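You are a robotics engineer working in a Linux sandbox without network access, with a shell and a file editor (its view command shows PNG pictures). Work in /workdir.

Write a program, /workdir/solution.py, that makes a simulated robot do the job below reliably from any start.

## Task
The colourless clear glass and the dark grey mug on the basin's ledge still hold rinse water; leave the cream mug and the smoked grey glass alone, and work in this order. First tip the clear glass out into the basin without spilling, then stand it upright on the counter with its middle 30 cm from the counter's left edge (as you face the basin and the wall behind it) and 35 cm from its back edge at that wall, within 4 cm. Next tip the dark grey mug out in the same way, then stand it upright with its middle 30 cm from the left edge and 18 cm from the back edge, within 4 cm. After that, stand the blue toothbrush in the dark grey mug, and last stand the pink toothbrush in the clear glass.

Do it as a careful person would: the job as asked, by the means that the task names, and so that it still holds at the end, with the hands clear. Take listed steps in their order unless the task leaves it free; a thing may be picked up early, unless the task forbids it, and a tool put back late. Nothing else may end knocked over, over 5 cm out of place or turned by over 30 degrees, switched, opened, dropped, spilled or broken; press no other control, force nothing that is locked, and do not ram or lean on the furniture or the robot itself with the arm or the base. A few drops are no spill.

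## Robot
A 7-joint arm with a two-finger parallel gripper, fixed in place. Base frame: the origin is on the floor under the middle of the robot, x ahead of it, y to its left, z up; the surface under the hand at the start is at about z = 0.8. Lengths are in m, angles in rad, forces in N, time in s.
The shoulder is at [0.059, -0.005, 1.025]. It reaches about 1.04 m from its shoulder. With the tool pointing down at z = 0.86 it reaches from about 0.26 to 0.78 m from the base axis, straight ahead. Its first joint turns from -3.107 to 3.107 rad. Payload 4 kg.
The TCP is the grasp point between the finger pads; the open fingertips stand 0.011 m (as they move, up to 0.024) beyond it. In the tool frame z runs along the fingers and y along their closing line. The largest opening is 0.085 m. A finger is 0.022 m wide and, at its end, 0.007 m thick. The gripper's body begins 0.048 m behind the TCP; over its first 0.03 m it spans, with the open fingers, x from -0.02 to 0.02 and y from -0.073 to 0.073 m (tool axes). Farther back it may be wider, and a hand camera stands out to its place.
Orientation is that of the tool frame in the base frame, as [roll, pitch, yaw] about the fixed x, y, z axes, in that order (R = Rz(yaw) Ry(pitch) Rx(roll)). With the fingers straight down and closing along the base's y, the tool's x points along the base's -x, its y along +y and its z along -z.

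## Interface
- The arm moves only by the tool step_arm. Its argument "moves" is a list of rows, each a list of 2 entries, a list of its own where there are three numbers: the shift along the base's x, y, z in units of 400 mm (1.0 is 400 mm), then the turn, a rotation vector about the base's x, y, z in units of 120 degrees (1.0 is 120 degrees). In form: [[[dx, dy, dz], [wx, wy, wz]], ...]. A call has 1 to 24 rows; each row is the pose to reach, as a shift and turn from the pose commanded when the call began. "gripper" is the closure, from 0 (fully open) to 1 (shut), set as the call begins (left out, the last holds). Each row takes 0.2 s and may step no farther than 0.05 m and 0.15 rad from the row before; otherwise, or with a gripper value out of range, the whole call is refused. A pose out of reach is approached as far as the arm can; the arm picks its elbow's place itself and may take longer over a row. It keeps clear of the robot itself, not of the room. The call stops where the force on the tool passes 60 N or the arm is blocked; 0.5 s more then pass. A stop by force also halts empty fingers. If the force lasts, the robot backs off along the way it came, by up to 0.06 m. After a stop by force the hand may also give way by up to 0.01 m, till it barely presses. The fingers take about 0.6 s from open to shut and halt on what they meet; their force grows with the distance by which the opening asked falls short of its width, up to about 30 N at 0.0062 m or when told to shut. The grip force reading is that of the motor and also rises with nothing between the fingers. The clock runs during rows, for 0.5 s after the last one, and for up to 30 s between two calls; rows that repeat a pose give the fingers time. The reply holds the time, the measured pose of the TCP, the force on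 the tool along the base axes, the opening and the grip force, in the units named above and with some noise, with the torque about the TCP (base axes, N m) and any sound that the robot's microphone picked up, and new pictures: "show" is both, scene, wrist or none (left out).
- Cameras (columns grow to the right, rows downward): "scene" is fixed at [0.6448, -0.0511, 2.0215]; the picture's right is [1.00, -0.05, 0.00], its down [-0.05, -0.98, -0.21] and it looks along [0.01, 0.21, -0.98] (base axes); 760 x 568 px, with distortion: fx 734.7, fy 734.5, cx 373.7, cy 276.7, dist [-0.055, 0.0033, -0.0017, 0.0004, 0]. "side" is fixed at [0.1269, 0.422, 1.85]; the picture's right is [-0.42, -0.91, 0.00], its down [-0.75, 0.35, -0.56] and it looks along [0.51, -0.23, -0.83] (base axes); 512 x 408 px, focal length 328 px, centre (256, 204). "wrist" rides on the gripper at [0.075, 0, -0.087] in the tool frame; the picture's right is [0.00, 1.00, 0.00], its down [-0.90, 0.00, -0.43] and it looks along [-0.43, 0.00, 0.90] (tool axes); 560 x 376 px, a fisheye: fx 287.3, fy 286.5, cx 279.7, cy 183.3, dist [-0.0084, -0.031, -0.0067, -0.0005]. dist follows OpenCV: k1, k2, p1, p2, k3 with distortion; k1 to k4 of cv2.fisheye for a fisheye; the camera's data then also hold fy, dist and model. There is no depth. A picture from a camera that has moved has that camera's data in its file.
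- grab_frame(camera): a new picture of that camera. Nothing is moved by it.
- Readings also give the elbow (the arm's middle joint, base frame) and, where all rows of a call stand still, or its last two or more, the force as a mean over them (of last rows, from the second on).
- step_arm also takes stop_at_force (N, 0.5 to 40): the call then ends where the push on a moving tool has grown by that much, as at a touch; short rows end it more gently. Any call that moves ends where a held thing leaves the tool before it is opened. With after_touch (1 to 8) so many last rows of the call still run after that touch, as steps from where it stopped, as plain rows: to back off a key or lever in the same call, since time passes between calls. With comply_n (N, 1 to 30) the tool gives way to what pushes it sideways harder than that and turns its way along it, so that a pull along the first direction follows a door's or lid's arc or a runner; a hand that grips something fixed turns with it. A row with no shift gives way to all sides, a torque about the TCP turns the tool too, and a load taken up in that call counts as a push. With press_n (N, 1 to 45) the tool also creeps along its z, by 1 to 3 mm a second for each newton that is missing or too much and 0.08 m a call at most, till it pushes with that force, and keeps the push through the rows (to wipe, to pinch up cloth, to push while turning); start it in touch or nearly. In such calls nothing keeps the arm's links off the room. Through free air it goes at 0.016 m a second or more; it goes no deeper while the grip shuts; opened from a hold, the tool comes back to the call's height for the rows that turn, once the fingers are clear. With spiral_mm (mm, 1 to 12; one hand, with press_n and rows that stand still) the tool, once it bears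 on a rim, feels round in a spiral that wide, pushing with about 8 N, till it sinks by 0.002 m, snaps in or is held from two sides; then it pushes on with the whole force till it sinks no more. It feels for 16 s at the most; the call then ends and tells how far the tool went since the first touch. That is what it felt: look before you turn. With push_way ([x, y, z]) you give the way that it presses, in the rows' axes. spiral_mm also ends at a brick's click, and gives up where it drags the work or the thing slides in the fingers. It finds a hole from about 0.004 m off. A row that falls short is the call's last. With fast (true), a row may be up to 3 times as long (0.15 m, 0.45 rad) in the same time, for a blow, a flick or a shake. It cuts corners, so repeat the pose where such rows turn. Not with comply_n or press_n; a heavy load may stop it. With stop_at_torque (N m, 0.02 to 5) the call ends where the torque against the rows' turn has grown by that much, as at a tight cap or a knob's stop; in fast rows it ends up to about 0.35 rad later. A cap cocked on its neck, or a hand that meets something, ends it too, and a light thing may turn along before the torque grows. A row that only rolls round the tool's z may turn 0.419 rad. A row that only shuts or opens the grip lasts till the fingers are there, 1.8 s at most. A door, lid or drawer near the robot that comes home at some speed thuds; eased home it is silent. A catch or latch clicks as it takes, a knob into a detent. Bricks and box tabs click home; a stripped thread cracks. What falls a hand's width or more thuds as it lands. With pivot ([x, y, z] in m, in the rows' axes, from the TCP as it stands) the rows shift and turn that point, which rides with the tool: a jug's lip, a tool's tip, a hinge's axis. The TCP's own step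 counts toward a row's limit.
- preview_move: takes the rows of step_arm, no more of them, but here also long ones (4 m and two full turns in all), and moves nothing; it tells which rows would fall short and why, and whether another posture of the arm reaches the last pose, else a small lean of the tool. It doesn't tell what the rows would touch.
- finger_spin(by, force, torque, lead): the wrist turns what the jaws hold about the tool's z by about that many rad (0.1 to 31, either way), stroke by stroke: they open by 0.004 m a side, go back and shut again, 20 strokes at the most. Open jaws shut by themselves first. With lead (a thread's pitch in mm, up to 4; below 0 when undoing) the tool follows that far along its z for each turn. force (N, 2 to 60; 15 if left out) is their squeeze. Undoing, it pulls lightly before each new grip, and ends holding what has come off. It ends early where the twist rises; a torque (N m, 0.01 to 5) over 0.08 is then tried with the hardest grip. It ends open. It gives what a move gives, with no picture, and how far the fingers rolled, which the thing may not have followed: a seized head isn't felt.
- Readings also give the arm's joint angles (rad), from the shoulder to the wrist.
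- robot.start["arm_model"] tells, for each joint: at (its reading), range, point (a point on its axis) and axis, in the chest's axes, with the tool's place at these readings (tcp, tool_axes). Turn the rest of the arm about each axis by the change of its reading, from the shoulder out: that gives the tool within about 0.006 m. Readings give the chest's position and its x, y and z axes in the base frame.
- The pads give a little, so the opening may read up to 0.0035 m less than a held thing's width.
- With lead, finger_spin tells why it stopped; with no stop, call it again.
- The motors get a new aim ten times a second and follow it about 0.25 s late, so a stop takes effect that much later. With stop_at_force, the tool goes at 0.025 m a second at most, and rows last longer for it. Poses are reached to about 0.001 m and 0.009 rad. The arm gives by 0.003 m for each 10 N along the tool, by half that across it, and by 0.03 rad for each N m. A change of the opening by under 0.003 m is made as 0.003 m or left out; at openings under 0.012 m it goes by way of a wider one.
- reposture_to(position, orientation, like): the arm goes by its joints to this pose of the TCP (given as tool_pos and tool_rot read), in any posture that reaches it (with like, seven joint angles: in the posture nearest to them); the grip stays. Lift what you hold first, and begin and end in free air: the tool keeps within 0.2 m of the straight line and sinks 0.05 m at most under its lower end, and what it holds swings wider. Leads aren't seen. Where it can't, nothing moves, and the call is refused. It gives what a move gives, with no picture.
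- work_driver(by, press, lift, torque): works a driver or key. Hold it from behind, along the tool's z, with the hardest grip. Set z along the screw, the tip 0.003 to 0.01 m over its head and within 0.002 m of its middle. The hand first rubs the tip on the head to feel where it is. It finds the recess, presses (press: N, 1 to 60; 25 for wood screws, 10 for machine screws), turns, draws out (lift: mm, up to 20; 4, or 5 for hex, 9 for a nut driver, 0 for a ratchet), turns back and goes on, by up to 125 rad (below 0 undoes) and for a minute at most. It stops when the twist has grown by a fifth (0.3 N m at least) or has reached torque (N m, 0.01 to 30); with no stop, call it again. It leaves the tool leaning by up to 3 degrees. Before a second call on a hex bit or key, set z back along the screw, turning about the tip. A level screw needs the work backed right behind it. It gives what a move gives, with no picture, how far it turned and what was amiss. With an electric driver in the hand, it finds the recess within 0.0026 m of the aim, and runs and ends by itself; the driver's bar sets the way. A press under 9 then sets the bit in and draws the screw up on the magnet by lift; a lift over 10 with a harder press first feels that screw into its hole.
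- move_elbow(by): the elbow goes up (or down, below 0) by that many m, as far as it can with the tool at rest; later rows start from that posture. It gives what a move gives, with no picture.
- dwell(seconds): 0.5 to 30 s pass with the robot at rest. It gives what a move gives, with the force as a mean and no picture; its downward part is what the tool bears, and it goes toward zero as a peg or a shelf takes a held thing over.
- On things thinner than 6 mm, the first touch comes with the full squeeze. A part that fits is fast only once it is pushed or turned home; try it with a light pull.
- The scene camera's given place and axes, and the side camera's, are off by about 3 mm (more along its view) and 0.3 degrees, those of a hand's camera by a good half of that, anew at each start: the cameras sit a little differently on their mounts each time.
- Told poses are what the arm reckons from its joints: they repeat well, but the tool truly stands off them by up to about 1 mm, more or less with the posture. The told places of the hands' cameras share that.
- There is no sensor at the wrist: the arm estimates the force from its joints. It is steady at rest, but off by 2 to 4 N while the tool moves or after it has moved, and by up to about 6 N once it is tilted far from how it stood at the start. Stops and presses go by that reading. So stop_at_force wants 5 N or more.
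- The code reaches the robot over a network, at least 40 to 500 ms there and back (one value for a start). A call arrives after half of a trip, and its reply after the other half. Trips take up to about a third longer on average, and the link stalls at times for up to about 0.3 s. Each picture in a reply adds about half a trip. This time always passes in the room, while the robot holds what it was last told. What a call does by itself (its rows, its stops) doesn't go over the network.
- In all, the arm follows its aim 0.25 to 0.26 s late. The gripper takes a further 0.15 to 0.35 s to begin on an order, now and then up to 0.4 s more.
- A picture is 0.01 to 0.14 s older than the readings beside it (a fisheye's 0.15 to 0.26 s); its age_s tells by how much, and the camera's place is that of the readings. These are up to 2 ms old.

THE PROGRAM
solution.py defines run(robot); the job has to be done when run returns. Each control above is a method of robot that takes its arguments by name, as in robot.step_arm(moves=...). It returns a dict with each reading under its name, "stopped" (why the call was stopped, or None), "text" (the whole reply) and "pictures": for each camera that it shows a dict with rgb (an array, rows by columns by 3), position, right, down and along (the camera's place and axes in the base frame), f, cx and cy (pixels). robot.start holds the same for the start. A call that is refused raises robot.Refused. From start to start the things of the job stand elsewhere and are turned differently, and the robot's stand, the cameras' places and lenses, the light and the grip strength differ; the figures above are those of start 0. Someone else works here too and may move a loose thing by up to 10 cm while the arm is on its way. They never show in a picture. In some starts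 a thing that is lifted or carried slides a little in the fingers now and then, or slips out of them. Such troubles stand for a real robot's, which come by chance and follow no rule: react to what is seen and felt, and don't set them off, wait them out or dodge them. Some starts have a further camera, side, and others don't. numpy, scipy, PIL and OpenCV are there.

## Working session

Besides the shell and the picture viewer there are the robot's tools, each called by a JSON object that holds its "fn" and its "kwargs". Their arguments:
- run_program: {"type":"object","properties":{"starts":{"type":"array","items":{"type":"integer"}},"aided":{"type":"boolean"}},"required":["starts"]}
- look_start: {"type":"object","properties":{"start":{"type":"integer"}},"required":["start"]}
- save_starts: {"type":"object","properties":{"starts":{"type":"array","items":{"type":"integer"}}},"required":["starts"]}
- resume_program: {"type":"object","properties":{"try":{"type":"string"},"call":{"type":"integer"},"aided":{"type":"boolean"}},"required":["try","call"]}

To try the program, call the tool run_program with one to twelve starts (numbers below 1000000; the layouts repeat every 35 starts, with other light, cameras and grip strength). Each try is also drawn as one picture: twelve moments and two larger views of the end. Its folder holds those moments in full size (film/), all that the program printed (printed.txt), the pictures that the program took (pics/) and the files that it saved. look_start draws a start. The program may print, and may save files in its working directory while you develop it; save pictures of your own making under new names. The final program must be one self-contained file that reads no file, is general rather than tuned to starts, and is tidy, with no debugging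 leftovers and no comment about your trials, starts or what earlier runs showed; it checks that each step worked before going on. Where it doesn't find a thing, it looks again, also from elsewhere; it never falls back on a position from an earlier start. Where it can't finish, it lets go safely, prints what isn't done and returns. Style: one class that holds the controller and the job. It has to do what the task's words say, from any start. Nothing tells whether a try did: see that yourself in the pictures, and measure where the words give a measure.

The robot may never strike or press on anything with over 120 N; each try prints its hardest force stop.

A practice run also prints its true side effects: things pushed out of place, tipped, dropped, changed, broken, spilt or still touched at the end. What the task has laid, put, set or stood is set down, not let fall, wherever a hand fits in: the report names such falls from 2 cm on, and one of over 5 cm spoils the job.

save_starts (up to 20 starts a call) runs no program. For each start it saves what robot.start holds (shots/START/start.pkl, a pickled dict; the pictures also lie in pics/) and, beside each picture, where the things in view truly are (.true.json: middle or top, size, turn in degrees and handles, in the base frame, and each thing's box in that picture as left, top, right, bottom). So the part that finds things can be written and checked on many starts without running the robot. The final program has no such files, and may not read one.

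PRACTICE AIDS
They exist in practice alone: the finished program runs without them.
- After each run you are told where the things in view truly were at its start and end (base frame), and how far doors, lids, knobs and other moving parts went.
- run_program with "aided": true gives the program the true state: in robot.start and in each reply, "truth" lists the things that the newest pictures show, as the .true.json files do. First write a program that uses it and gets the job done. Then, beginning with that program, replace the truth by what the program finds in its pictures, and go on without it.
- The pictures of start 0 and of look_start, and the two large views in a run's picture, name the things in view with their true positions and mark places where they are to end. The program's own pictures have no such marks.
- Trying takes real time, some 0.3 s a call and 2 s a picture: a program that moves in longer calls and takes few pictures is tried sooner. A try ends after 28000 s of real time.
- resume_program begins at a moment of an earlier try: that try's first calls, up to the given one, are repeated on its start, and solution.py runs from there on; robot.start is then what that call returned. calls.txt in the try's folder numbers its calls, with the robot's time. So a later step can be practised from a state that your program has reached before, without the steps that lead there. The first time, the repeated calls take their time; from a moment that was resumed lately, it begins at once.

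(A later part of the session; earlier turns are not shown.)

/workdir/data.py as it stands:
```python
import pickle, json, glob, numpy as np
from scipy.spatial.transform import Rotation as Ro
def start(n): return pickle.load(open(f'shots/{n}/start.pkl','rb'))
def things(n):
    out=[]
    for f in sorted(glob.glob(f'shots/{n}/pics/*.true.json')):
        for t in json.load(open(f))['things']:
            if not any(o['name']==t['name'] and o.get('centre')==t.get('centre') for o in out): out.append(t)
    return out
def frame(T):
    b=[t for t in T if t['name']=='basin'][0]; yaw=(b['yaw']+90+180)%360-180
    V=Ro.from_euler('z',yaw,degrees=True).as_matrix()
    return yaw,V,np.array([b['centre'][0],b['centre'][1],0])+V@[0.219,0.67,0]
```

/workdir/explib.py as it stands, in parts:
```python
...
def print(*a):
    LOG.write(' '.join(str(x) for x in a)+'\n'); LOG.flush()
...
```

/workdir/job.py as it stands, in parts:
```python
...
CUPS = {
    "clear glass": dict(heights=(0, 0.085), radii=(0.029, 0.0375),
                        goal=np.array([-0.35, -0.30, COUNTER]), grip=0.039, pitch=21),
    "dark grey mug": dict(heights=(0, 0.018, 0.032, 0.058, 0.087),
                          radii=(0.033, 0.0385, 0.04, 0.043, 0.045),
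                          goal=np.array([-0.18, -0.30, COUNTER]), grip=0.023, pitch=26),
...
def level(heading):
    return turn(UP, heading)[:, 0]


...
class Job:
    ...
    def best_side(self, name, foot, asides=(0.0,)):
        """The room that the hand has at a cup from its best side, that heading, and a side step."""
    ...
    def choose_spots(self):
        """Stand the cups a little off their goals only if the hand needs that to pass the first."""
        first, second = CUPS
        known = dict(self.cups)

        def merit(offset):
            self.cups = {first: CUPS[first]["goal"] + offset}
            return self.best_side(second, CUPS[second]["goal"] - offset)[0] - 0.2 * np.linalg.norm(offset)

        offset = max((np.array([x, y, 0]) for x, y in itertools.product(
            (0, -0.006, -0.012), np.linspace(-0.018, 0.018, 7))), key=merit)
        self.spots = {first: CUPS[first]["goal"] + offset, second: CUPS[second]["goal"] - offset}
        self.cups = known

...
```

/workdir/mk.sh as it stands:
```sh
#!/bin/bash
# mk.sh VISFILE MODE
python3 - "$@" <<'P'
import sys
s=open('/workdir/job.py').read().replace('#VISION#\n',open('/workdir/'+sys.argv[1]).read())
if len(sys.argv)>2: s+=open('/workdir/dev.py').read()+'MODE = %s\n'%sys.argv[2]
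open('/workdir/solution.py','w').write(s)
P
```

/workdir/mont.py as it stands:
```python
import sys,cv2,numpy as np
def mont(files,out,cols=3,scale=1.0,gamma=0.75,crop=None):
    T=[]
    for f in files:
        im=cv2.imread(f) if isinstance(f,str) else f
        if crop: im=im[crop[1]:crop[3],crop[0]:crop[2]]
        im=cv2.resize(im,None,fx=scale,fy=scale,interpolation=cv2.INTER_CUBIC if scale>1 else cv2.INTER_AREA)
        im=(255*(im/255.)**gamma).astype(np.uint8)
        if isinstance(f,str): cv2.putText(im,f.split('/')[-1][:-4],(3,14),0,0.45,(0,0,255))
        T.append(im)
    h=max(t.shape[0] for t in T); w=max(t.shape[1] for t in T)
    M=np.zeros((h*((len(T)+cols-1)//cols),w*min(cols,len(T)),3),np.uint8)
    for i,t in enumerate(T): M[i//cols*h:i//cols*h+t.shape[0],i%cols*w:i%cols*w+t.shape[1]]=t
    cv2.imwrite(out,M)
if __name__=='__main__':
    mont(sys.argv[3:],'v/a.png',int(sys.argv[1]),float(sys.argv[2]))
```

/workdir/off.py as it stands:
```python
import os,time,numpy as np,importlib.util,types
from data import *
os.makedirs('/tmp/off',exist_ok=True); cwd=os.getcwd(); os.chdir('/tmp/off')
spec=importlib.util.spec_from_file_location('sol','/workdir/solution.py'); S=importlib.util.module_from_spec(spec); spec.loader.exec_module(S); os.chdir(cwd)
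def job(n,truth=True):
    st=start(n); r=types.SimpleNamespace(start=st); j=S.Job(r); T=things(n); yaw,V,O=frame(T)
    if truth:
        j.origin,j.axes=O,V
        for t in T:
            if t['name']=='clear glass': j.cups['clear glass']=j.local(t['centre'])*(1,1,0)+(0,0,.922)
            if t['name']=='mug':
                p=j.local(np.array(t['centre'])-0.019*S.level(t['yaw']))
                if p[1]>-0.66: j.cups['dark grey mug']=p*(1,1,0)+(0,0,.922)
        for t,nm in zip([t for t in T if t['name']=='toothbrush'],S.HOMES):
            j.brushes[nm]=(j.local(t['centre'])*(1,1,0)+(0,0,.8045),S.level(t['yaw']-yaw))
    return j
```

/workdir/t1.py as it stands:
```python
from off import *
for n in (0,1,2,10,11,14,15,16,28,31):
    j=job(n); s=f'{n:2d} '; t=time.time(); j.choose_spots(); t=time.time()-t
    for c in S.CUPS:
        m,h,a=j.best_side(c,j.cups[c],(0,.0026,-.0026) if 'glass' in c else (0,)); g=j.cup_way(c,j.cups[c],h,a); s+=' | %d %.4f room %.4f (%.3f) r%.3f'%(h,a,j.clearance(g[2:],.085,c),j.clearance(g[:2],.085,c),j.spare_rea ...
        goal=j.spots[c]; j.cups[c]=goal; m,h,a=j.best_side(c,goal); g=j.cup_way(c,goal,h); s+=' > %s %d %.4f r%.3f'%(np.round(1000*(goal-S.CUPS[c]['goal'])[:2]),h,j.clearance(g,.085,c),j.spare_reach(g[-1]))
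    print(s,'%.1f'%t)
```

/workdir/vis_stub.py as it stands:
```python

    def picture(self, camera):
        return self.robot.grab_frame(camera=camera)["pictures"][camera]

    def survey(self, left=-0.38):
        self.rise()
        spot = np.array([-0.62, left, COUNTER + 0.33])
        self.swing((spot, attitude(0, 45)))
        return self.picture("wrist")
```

```bash
cd /workdir; python3 - <<'E'
s=open('job.py').read()
a=s.index("        def merit(offset):\n            self.cups = {first"); b=s.index("        self.cups = known")
s=s[:a]+'''        def spots(offset):
            return {first: CUPS[first]["goal"] + offset,
                    second: CUPS[second]["goal"] - offset * (0, 1, 0)}

        def merit(offset):
            self.cups = spots(offset)
            return self.best_side(second, self.cups[second])[0] - 0.2 * np.linalg.norm(offset)

        self.spots = spots(max((length * level(heading) for length in (0, 0.007, 0.014, 0.02)
                                for heading in range(90, 271, 30)), key=merit))
'''+s[b:]
open('job.py','w').write(s)
E
./mk.sh vis_stub.py Truth; python3 t1.py
```

```text
 0  | 9 0.0000 room 0.0201 (0.075) r0.133 > [-20.   0.] 27 0.0187 r0.349 | -12 0.0000 room 0.0090 (0.041) r0.115 > [0. 0.] -27 0.0124 r0.037 0.4
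 1  | -42 0.0026 room 0.0093 (0.078) r0.015 > [-7.  0.] 18 0.0129 r0.366 | -12 0.0000 room 0.0090 (0.041) r0.126 > [0. 0.] -42 0.0121 r0.008 0.4
 2  | -33 0.0026 room 0.0043 (0.078) r0.008 > [-17. -10.] 24 0.0139 r0.324 | -12 0.0000 room 0.0090 (0.041) r0.108 > [ 0. 10.] -21 0.0113 r0.025 0.4
10  | -15 0.0000 room 0.0201 (0.075) r0.052 > [0. 0.] -6 0.0575 r0.362 | -21 0.0000 room 0.0090 (0.062) r0.007 > [0. 0.] -45 0.0118 r0.095 0.4
11  | -33 0.0026 room 0.0043 (0.078) r0.008 > [-17. -10.] 24 0.0139 r0.323 | -12 0.0000 room 0.0090 (0.041) r0.108 > [ 0. 10.] -21 0.0113 r0.024 0.4
14  | 9 0.0000 room 0.0131 (0.062) r0.109 > [-20.   0.] 15 0.0126 r0.308 | -12 0.0000 room 0.0090 (0.041) r0.113 > [0. 0.] -27 0.0124 r0.012 0.4
15  | -9 0.0000 room 0.0201 (0.075) r0.079 > [0. 0.] 3 0.0280 r0.371 | -15 0.0000 room 0.0090 (0.048) r0.043 > [0. 0.] -45 0.0118 r0.075 0.4
16  | 6 0.0000 room 0.0127 (0.056) r0.046 > [-17. -10.] 24 0.0139 r0.307 | -9 0.0000 room 0.0090 (0.036) r0.069 > [ 0. 10.] -21 0.0113 r0.019 0.4
28  | 12 0.0000 room 0.0121 (0.050) r0.110 > [-20.   0.] 18 0.0121 r0.316 | 0 0.0000 room 0.0090 (0.023) r0.142 > [0. 0.] -27 0.0124 r0.012 0.4
31  | -9 0.0000 room 0.0201 (0.075) r0.076 > [0. 0.] 3 0.0384 r0.371 | -15 0.0000 room 0.0090 (0.048) r0.043 > [0. 0.] -45 0.0118 r0.075 0.4
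```

{"fn": "run_program", "kwargs": {"starts": [1,3,16], "aided": true}}

```text
start 1: the program ran to its end; ended at 308 s after 122 calls; force stops 0; side effects: none; picture: runs/007_start1/film.png
truly, at the start (base frame, m): clear glass middle [0.937, 0.063, 0.965], turned -90.0 degrees; basin middle [0.781, -0.1, 0.861], turned -90.0 degrees; left counter top top [0.73, 0.31, 0.8], turned -90.0 degrees; mug middle [0.947, -0.037, 0.966], turned -40.0 degrees; toothbrush middle [0.603, 0.21, 0.808], turned 179.0 degrees; toothbrush middle [0.402, 0.191, 0.808], turned -23.0 degrees
truly, at the end (base frame, m): clear glass middle [0.644, 0.271, 0.843], turned -28.0 degrees; basin middle [0.781, -0.1, 0.861], turned -90.0 degrees; left counter top top [0.73, 0.31, 0.8], turned -90.0 degrees; mug middle [0.828, 0.252, 0.844], turned -70.0 degrees; toothbrush middle [0.847, 0.277, 0.882], turned 19.0 degrees; toothbrush middle [0.669, 0.281, 0.889], turned 21.0 degrees
truly, parts that move: tap lever turns from 0 (shut) to 24 (open) degrees: -0 at the start, -0 to -0 on the way, -0 at the end; tap heat collar turns from -45 (shut) to 45 (open) degrees: -33 at the start, -33 to -33 on the way, -33 at the end; pop-up plug slides from 0 (shut) to 11 (open) mm: -0 at the start, -0 to -0 on the way, -0 at the end

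start 3: the program ran to its end; ended at 300 s after 165 calls; force stops 0; side effects: none; picture: runs/007_start3/film.png
truly, at the start (base frame, m): clear glass middle [0.922, 0.149, 0.965], turned -177.0 degrees; basin middle [0.781, -0.05, 0.861], turned -90.0 degrees; left counter top top [0.73, 0.36, 0.8], turned -90.0 degrees; mug middle [0.947, 0.013, 0.966], turned -40.0 degrees; toothbrush middle [0.624, 0.227, 0.808], turned 18.0 degrees; toothbrush middle [0.431, 0.259, 0.808], turned 70.0 degrees
truly, at the end (base frame, m): clear glass middle [0.631, 0.32, 0.843], turned -154.0 degrees; basin middle [0.781, -0.05, 0.861], turned -90.0 degrees; left counter top top [0.73, 0.36, 0.8], turned -90.0 degrees; mug middle [0.831, 0.305, 0.844], turned -56.0 degrees; toothbrush middle [0.846, 0.329, 0.882], turned 23.0 degrees; toothbrush middle [0.656, 0.332, 0.889], turned 26.0 degrees
truly, parts that move: pop-up plug slides from 0 (shut) to 11 (open) mm: -0 at the start, -0 to -0 on the way, -0 at the end; tap lever turns from 0 (shut) to 24 (open) degrees: -0 at the start, -0 to -0 on the way, -0 at the end; tap heat collar turns from -45 (shut) to 45 (open) degrees: -33 at the start, -33 to -33 on the way, -33 at the end

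start 16: the program ran to its end; ended at 147 s after 66 calls; force stops 0; side effects: none; picture: runs/007_start16/film.png
truly, at the start (base frame, m): clear glass middle [0.207, -0.956, 0.965], turned 82.0 degrees; basin middle [0.0, -0.781, 0.861], turned 180.0 degrees; left counter top top [0.41, -0.73, 0.8], turned 180.0 degrees; mug middle [0.055, -0.926, 0.966], turned 175.0 degrees; toothbrush middle [0.174, -0.49, 0.808], turned 149.0 degrees; toothbrush middle [0.445, -0.404, 0.808], turned 116.0 degrees
truly, at the end (base frame, m): clear glass middle [0.36, -0.633, 0.843], turned 101.0 degrees; basin middle [0.0, -0.781, 0.861], turned 180.0 degrees; left counter top top [0.41, -0.73, 0.8], turned 180.0 degrees; mug middle [0.055, -0.949, 0.967], turned 152.0 degrees; toothbrush middle [0.174, -0.49, 0.808], turned 149.0 degrees; toothbrush middle [0.445, -0.404, 0.808], turned 116.0 degrees; tap lever middle [0.017, -0.915, 1.103], turned to -0.0 degrees (shut 0.0, open 24.0); tap heat collar middle [-0.005, -0.95, 1.082], turned to -33.0 degrees (shut -45.0, open 45.0); pop-up plug middle [0.0, -0.79, 0.839], slid to -0.0 (shut 0.0, open 0.011); mug middle [-0.074, -0.929, 0.966], turned 74.0 degrees; smoked glass middle [-0.175, -0.954, 0.966], turned 180.0 degrees
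truly, parts that move: tap lever turns from 0 (shut) to 24 (open) degrees: -0 at the start, -0 to -0 on the way, -0 at the end; tap heat collar turns from -45 (shut) to 45 (open) degrees: -33 at the start, -33 to -33 on the way, -33 at the end; pop-up plug slides from 0 (shut) to 11 (open) mm: -0 at the start, -0 to -0 on the way, -0 at the end
Traceback (most recent call last):
  File "solution.py", line 700, in run
    try: job.work()
         ~~~~~~~~^^
  File "solution.py", line 613, in work
    self.take_cup(name)
    ~~~~~~~~~~~~~^^^^^^
  File "solution.py", line 380, in take_cup
    raise RuntimeError(f"could not grip the {name}")
RuntimeError: could not grip the dark grey mug
```

```bash
cd /workdir; cut -c1-200 runs/007_start16/log.txt | sed -n 1,75p; wc -l solution.py
```

```text
1 locate_vanity/survey/swing t2 [-0.604 -0.511  1.178] F [ 1 -1  0] w85.2 q [-1.   0.1  0.1  1.5  0.4  1.5 -1.5] 
2 locate_vanity/survey/swing t5 [-0.62 -0.38  1.13] F [ 1 -2  0] w85.2 q [-0.7 -0.  -0.1  1.9  0.8  0.9 -1.3] 
3 locate_vanity/survey/picture pic wrist
   cup clear glass [-0.044 -0.463  0.922]
   cup dark grey mug [-0.0723 -0.5961  0.922 ]
4 _run_code/take_cup/grip t7 [-0.62 -0.38  1.13] F [ 1 -2  0] w85.2 q [-0.7 -0.  -0.1  1.9  0.8  0.9 -1.3] 
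5 _run_code/take_cup/swing t10 [-0.435 -0.31   1.07 ] F [ 1 -2  1] w85.2 q [-1.   0.3  0.   1.7  0.3  0.4 -0.7] 
6 _run_code/take_cup/swing t13 [-0.186 -0.479  1.061] F [ 2 -4  1] w85.2 q [-1.3  0.7  0.2  1.4 -0.1 -0.2 -0. ] 
7 _run_code/take_cup/glide t15 [-0.157 -0.474  1.016] F [ 2 -1  1] w85.2 q [-1.3  0.8  0.1  1.4 -0.1 -0.3 -0. ] 
8 _run_code/take_cup/picture pic wrist
   cup clear glass [-0.044 -0.463  0.922]
9 _run_code/take_cup/glide t17 [-0.112 -0.471  0.981] F [ 0 -1  0] w85.2 q [-1.3  1.   0.1  1.2 -0.1 -0.2 -0.1] 
10 _run_code/take_cup/picture pic wrist
   cup clear glass [-0.044 -0.463  0.922]
11 _run_code/take_cup/glide t22 [-0.047 -0.462  0.96 ] F [ 1 -1  2] w85.2 q [-1.4  1.2  0.1  0.8 -0.1 -0.  -0.1] 
12 _run_code/take_cup/grip t24 [-0.047 -0.463  0.961] F [ 2 -3  2] w69.2 q [-1.4  1.2  0.1  0.8 -0.1 -0.  -0.1] 
13 tip_out/carry/glide t27 [-0.072 -0.442  0.978] F [-1 -1 -2] w69.2 q [-1.3  1.1  0.2  0.9 -0.1 -0.1 -0.1] 
14 tip_out/carry/glide t30 [-0.274 -0.571  0.99 ] F [ 1 -3 -2] w69.2 q [-1.6  0.7 -0.1  1.9  0.2 -0.6 -0.1] 
15 tip_out/carry/glide t36 [-0.267 -0.527  0.99 ] F [ 1 -2 -1] w69.2 q [-1.8  0.8 -0.5  1.8 -0.2 -0.6 -0.8] 
16 tip_out/carry/glide t41 [-0.251 -0.536  1.006] F [ 0  0 -1] w69.2 q [-2.   0.9 -0.9  1.8 -0.4 -0.7 -1.4] 
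17 _run_module_as_main/_run_code/tip_out t44 [-0.251 -0.536  1.006] F [ 0  0 -1] w69.2 q [-2.   0.9 -0.9  1.8 -0.4 -0.7 -1.4] 
18 tip_out/carry/glide t49 [-0.27  -0.531  0.986] F [ 0 -3  0] w69.2 q [-1.8  0.7 -0.4  1.8 -0.1 -0.6 -0.7] 
19 tip_out/carry/glide t54 [-0.273 -0.57   0.991] F [ 2 -2 -2] w69.2 q [-1.6  0.7 -0.1  1.9  0.2 -0.6 -0.1] 
20 stand_cup/carry/glide t59 [-0.371 -0.311  0.858] F [ 2 -2 -1] w69.2 q [-1.2  0.9 -0.1  2.  -0.1 -1.   0.1] 
21 stand_cup/touch_down/glide t62 [-0.37  -0.311  0.839] F [ 1 -1  1] w69.2 q [-1.2  1.  -0.1  2.  -0.1 -1.   0.1] ['stopped in row 10: the force on the tool changed by as much as was asked; the comma
22 _run_code/stand_cup/grip t64 [-0.37  -0.311  0.839] F [ 1 -1  1] w85.2 q [-1.2  1.  -0.1  2.  -0.1 -1.   0.1] 
23 stand_cup/shift/glide t68 [-0.453 -0.349  0.968] F [ 1 -3  1] w85.2 q [-1.2  0.6 -0.1  2.3 -0.1 -0.9  0.1] 
24 _run_code/settle_cup/picture pic wrist
   cup clear glass [-0.367 -0.31   0.8  ]
25 _run_code/take_cup/grip t69 [-0.453 -0.349  0.968] F [ 1 -3  1] w85.2 q [-1.2  0.6 -0.1  2.3 -0.1 -0.9  0.1] 
26 _run_code/take_cup/swing t72 [-0.309 -0.454  0.975] F [ 2 -2  2] w85.2 q [-1.1  0.6  0.3  1.9 -0.1 -0.5 -0.1] 
27 _run_code/take_cup/swing t74 [-0.214 -0.574  1.045] F [ 2 -2  0] w85.2 q [-1.1  0.7  0.5  1.5 -0.2 -0.1 -0.2] 
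28 _run_code/take_cup/glide t76 [-0.184 -0.579  1.   ] F [ 0 -1  2] w85.2 q [-1.1  0.8  0.5  1.5 -0.2 -0.1 -0.2] 
29 _run_code/take_cup/picture pic wrist
   cup dark grey mug [-0.0723 -0.5961  0.922 ]
30 _run_code/take_cup/glide t78 [-0.139 -0.585  0.965] F [ 2 -2  2] w85.2 q [-1.2  0.9  0.5  1.3 -0.2 -0.1 -0.3] 
31 _run_code/take_cup/picture pic wrist
   cup dark grey mug [-0.0723 -0.5961  0.922 ]
32 _run_code/take_cup/glide t82 [-0.076 -0.596  0.947] F [1 1 3] w86.0 q [-1.3  1.1  0.5  1.  -0.2  0.1 -0.3] 
33 _run_code/take_cup/grip t85 [-0.079 -0.593  0.948] F [ 3 11  6] w68.9 q [-1.3  1.1  0.5  1.  -0.2  0.  -0.3] 
34 _run_code/take_cup/grip t88 [-0.083 -0.592  0.947] F [ 3 -2  1] w85.2 q [-1.3  1.1  0.5  1.  -0.2  0.  -0.3] 
35 _run_code/take_cup/glide t91 [-0.177 -0.582  0.998] F [ 0 -2  1] w85.2 q [-1.2  0.8  0.5  1.4 -0.2 -0.1 -0.2] 
36 _run_code/take_cup/glide t92 [-0.214 -0.574  1.045] F [ 1 -2  1] w85.2 q [-1.1  0.7  0.5  1.5 -0.2 -0.1 -0.2] 
37 _run_code/take_cup/swing t94 [-0.213 -0.574  1.045] F [ 0 -3  1] w85.2 q [-1.1  0.7  0.6  1.5 -0.2 -0.1 -0.2] 
38 _run_code/take_cup/glide t95 [-0.184 -0.579  1.   ] F [ 2 -2  1] w85.2 q [-1.2  0.8  0.5  1.5 -0.2 -0.1 -0.2] 
39 _run_code/take_cup/picture pic wrist
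   cup dark grey mug [-0.0434 -0.5981  0.921 ]
40 _run_code/take_cup/glide t98 [-0.214 -0.574  1.045] F [ 1 -2  1] w85.2 q [-1.1  0.7  0.6  1.5 -0.2 -0.1 -0.2] 
41 _run_code/take_cup/swing t100 [-0.215 -0.515  0.988] F [ 1 -2  1] w85.2 q [-1.1  0.8  0.4  1.4  0.2  0.2 -0.6] 
42 _run_code/take_cup/swing t102 [-0.204 -0.513  0.983] F [ 2 -2  1] w85.2 q [-1.2  0.8  0.2  1.2  0.8  0.4 -1.2] 
43 _run_code/take_cup/swing t105 [-0.171 -0.534  1.044] F [ 3 -1  2] w85.2 q [-1.2  0.9  0.1  1.1  1.2  0.7 -1.6] 
44 _run_code/take_cup/glide t106 [-0.144 -0.546  0.999] F [ 2  1 -1] w85.2 q [-1.2  1.   0.1  1.   1.2  0.6 -1.6] 
45 _run_code/take_cup/picture pic wrist
   cup dark grey mug [-0.0434 -0.5981  0.921 ]
46 _run_code/take_cup/glide t108 [-0.104 -0.566  0.964] F [ 2 -2  2] w85.2 q [-1.3  1.1  0.1  0.8  1.2  0.6 -1.6] 
47 _run_code/take_cup/picture pic wrist
   cup dark grey mug [-0.0434 -0.5981  0.921 ]
48 _run_code/take_cup/glide t113 [-0.059 -0.591  0.946] F [2 0 1] w85.2 q [-1.4  1.3  0.   0.5  1.1  0.7 -1.3] ['stopped in row 15: the force on the tool changed by as much as was asked; the commanded
49 _run_code/take_cup/glide t116 [-0.144 -0.546  0.999] F [2 0 0] w85.2 q [-1.2  1.   0.2  1.   1.2  0.6 -1.6] 
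50 _run_code/take_cup/glide t118 [-0.171 -0.533  1.043] F [2 1 1] w85.2 q [-1.2  0.9  0.1  1.1  1.2  0.7 -1.6] 
51 _run_code/take_cup/swing t119 [-0.171 -0.533  1.044] F [1 0 1] w85.2 q [-1.2  0.9  0.1  1.1  1.2  0.7 -1.6] 
52 _run_code/take_cup/glide t121 [-0.144 -0.548  0.998] F [ 3 -1  2] w85.2 q [-1.2  1.   0.1  1.   1.2  0.6 -1.6] 
53 _run_code/take_cup/picture pic wrist
   cup dark grey mug [-0.0434 -0.5981  0.921 ]
54 _run_code/take_cup/glide t123 [-0.105 -0.567  0.964] F [ 2 -1  1] w85.2 q [-1.3  1.1  0.1  0.8  1.2  0.6 -1.6] 
55 _run_code/take_cup/picture pic wrist
   cup dark grey mug [-0.0434 -0.5981  0.921 ]
56 _run_code/take_cup/glide t128 [-0.058 -0.589  0.947] F [2 1 2] w85.2 q [-1.4  1.3  0.   0.5  1.1  0.7 -1.3] ['stopped in row 16: the force on the tool changed by as much as was asked; the commanded
57 _run_code/take_cup/glide t131 [-0.144 -0.547  0.998] F [ 2 -1  0] w85.2 q [-1.2  1.   0.2  1.   1.2  0.6 -1.6] 
58 _run_code/take_cup/glide t132 [-0.171 -0.533  1.043] F [1 0 0] w85.2 q [-1.2  0.9  0.1  1.1  1.2  0.7 -1.6] 
59 _run_code/take_cup/swing t134 [-0.17  -0.533  1.044] F [1 0 0] w85.2 q [-1.2  0.9  0.1  1.1  1.2  0.7 -1.6] 
60 _run_code/take_cup/glide t135 [-0.144 -0.547  0.999] F [ 3 -1  1] w85.2 q [-1.2  1.   0.1  1.   1.2  0.6 -1.6] 
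61 _run_code/take_cup/picture pic wrist
   cup dark grey mug [-0.0434 -0.5981  0.921 ]
62 _run_code/take_cup/glide t137 [-0.104 -0.566  0.964] F [ 3 -2  1] w85.2 q [-1.3  1.1  0.1  0.8  1.2  0.6 -1.6] 
703 solution.py
```

View /workdir/runs/007_start3/film.png

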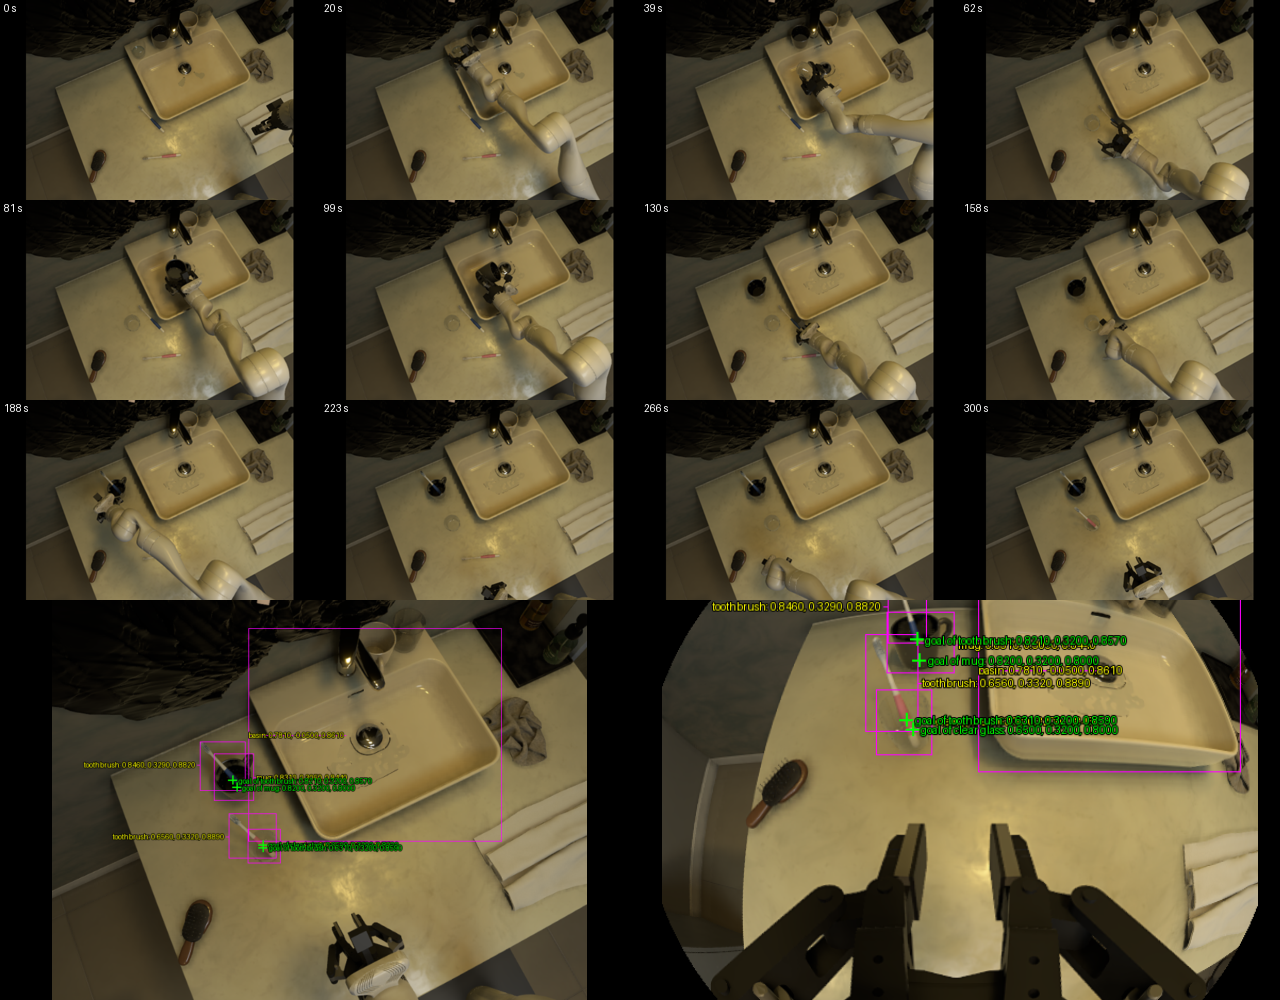

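```bash
cd /workdir; d=runs/007_start16/pics; ls $d | grep png | tr '\n' ' '; python3 mont.py 2 1.3 $d/007_wrist.png $d/009_wrist.png $d/028_wrist.png $d/030_wrist.png $d/038_wrist.png $d/046_wrist.png; python3 - <<'E'
from data import *
for n in (0,16,28):
    T=things(n); yaw,V,O=frame(T)
    for t in T:
        if t['name']=='mug': print(n,np.round(V.T@(t['centre']-O),4),t['yaw']-yaw,t['size'],t.get('handles') and np.round(V.T@(t['handles'][0]-O),3))
E
```

```text
000_scene.png 000_side.png 000_wrist.png 004_wrist.png 010_wrist.png 013_wrist.png 034_wrist.png 040_wrist.png 042_wrist.png 052_wrist.png 060_wrist.png 062_wrist.png 070_wrist.png 072_wrist.png 080_wrist.png 082_wrist.png 0 [-0.053 -0.607  0.966] -40.0 [0.128, 0.09, 0.087] None
16 [-0.074 -0.615  0.966] 265.0 [0.128, 0.09, 0.087] None
28 [-0.065 -0.603  0.966] -33.0 [0.128, 0.09, 0.087] None[ WARN:0@0.011] global loadsave.cpp:275 findDecoder imread_('runs/007_start16/pics/007_wrist.png'): can't open/read file: check file path/integrity
Traceback (most recent call last):
  File "/workdir/mont.py", line 16, in <module>
    mont(sys.argv[3:],'v/a.png',int(sys.argv[1]),float(sys.argv[2]))
    ~~~~^^^^^^^^^^^^^^^^^^^^^^^^^^^^^^^^^^^^^^^^^^^^^^^^^^^^^^^^^^^^
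  File "/workdir/mont.py", line 7, in mont
    im=cv2.resize(im,None,fx=scale,fy=scale,interpolation=cv2.INTER_CUBIC if scale>1 else cv2.INTER_AREA)
cv2.error: OpenCV(4.12.0) /io/opencv/modules/imgproc/src/resize.cpp:4208: error: (-215:Assertion failed) !ssize.empty() in function 'resize'
```

```bash
cd /workdir; d=runs/007_start16/pics; python3 mont.py 2 1.3 $d/010_wrist.png $d/034_wrist.png $d/040_wrist.png $d/042_wrist.png $d/052_wrist.png $d/062_wrist.png; head -20 runs/007_start16/calls.txt | cut -c1-150; cat $d/040_wrist.json
```

```text
1 2.5 s reposture_to
2 5.1 s reposture_to
3 5.5 s grab_frame
4 7.2 s step_arm
5 10.4 s reposture_to
6 13.4 s reposture_to
7 14.9 s step_arm
8 15.3 s grab_frame
9 17.0 s step_arm
10 17.4 s grab_frame
11 21.9 s step_arm
12 24.1 s step_arm
13 26.7 s step_arm
14 30.1 s step_arm
15 35.8 s step_arm
16 40.7 s step_arm
17 43.6 s dwell
18 49.3 s step_arm
19 54.2 s step_arm
20 59.3 s step_arm
{"position": [0.0988, -0.7707, 1.1048], "right": [-0.9877, 0.1562, 0.0012], "down": [0.1212, 0.7711, -0.625], "along": [-0.0986, -0.6172, -0.7805], "f": 287.3, "cx": 279.7, "cy": 183.3, "fy": 286.5, "dist": [-0.0084, -0.031, -0.0067, -0.0005], "model": "fisheye", "age_s": 0.188}
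```

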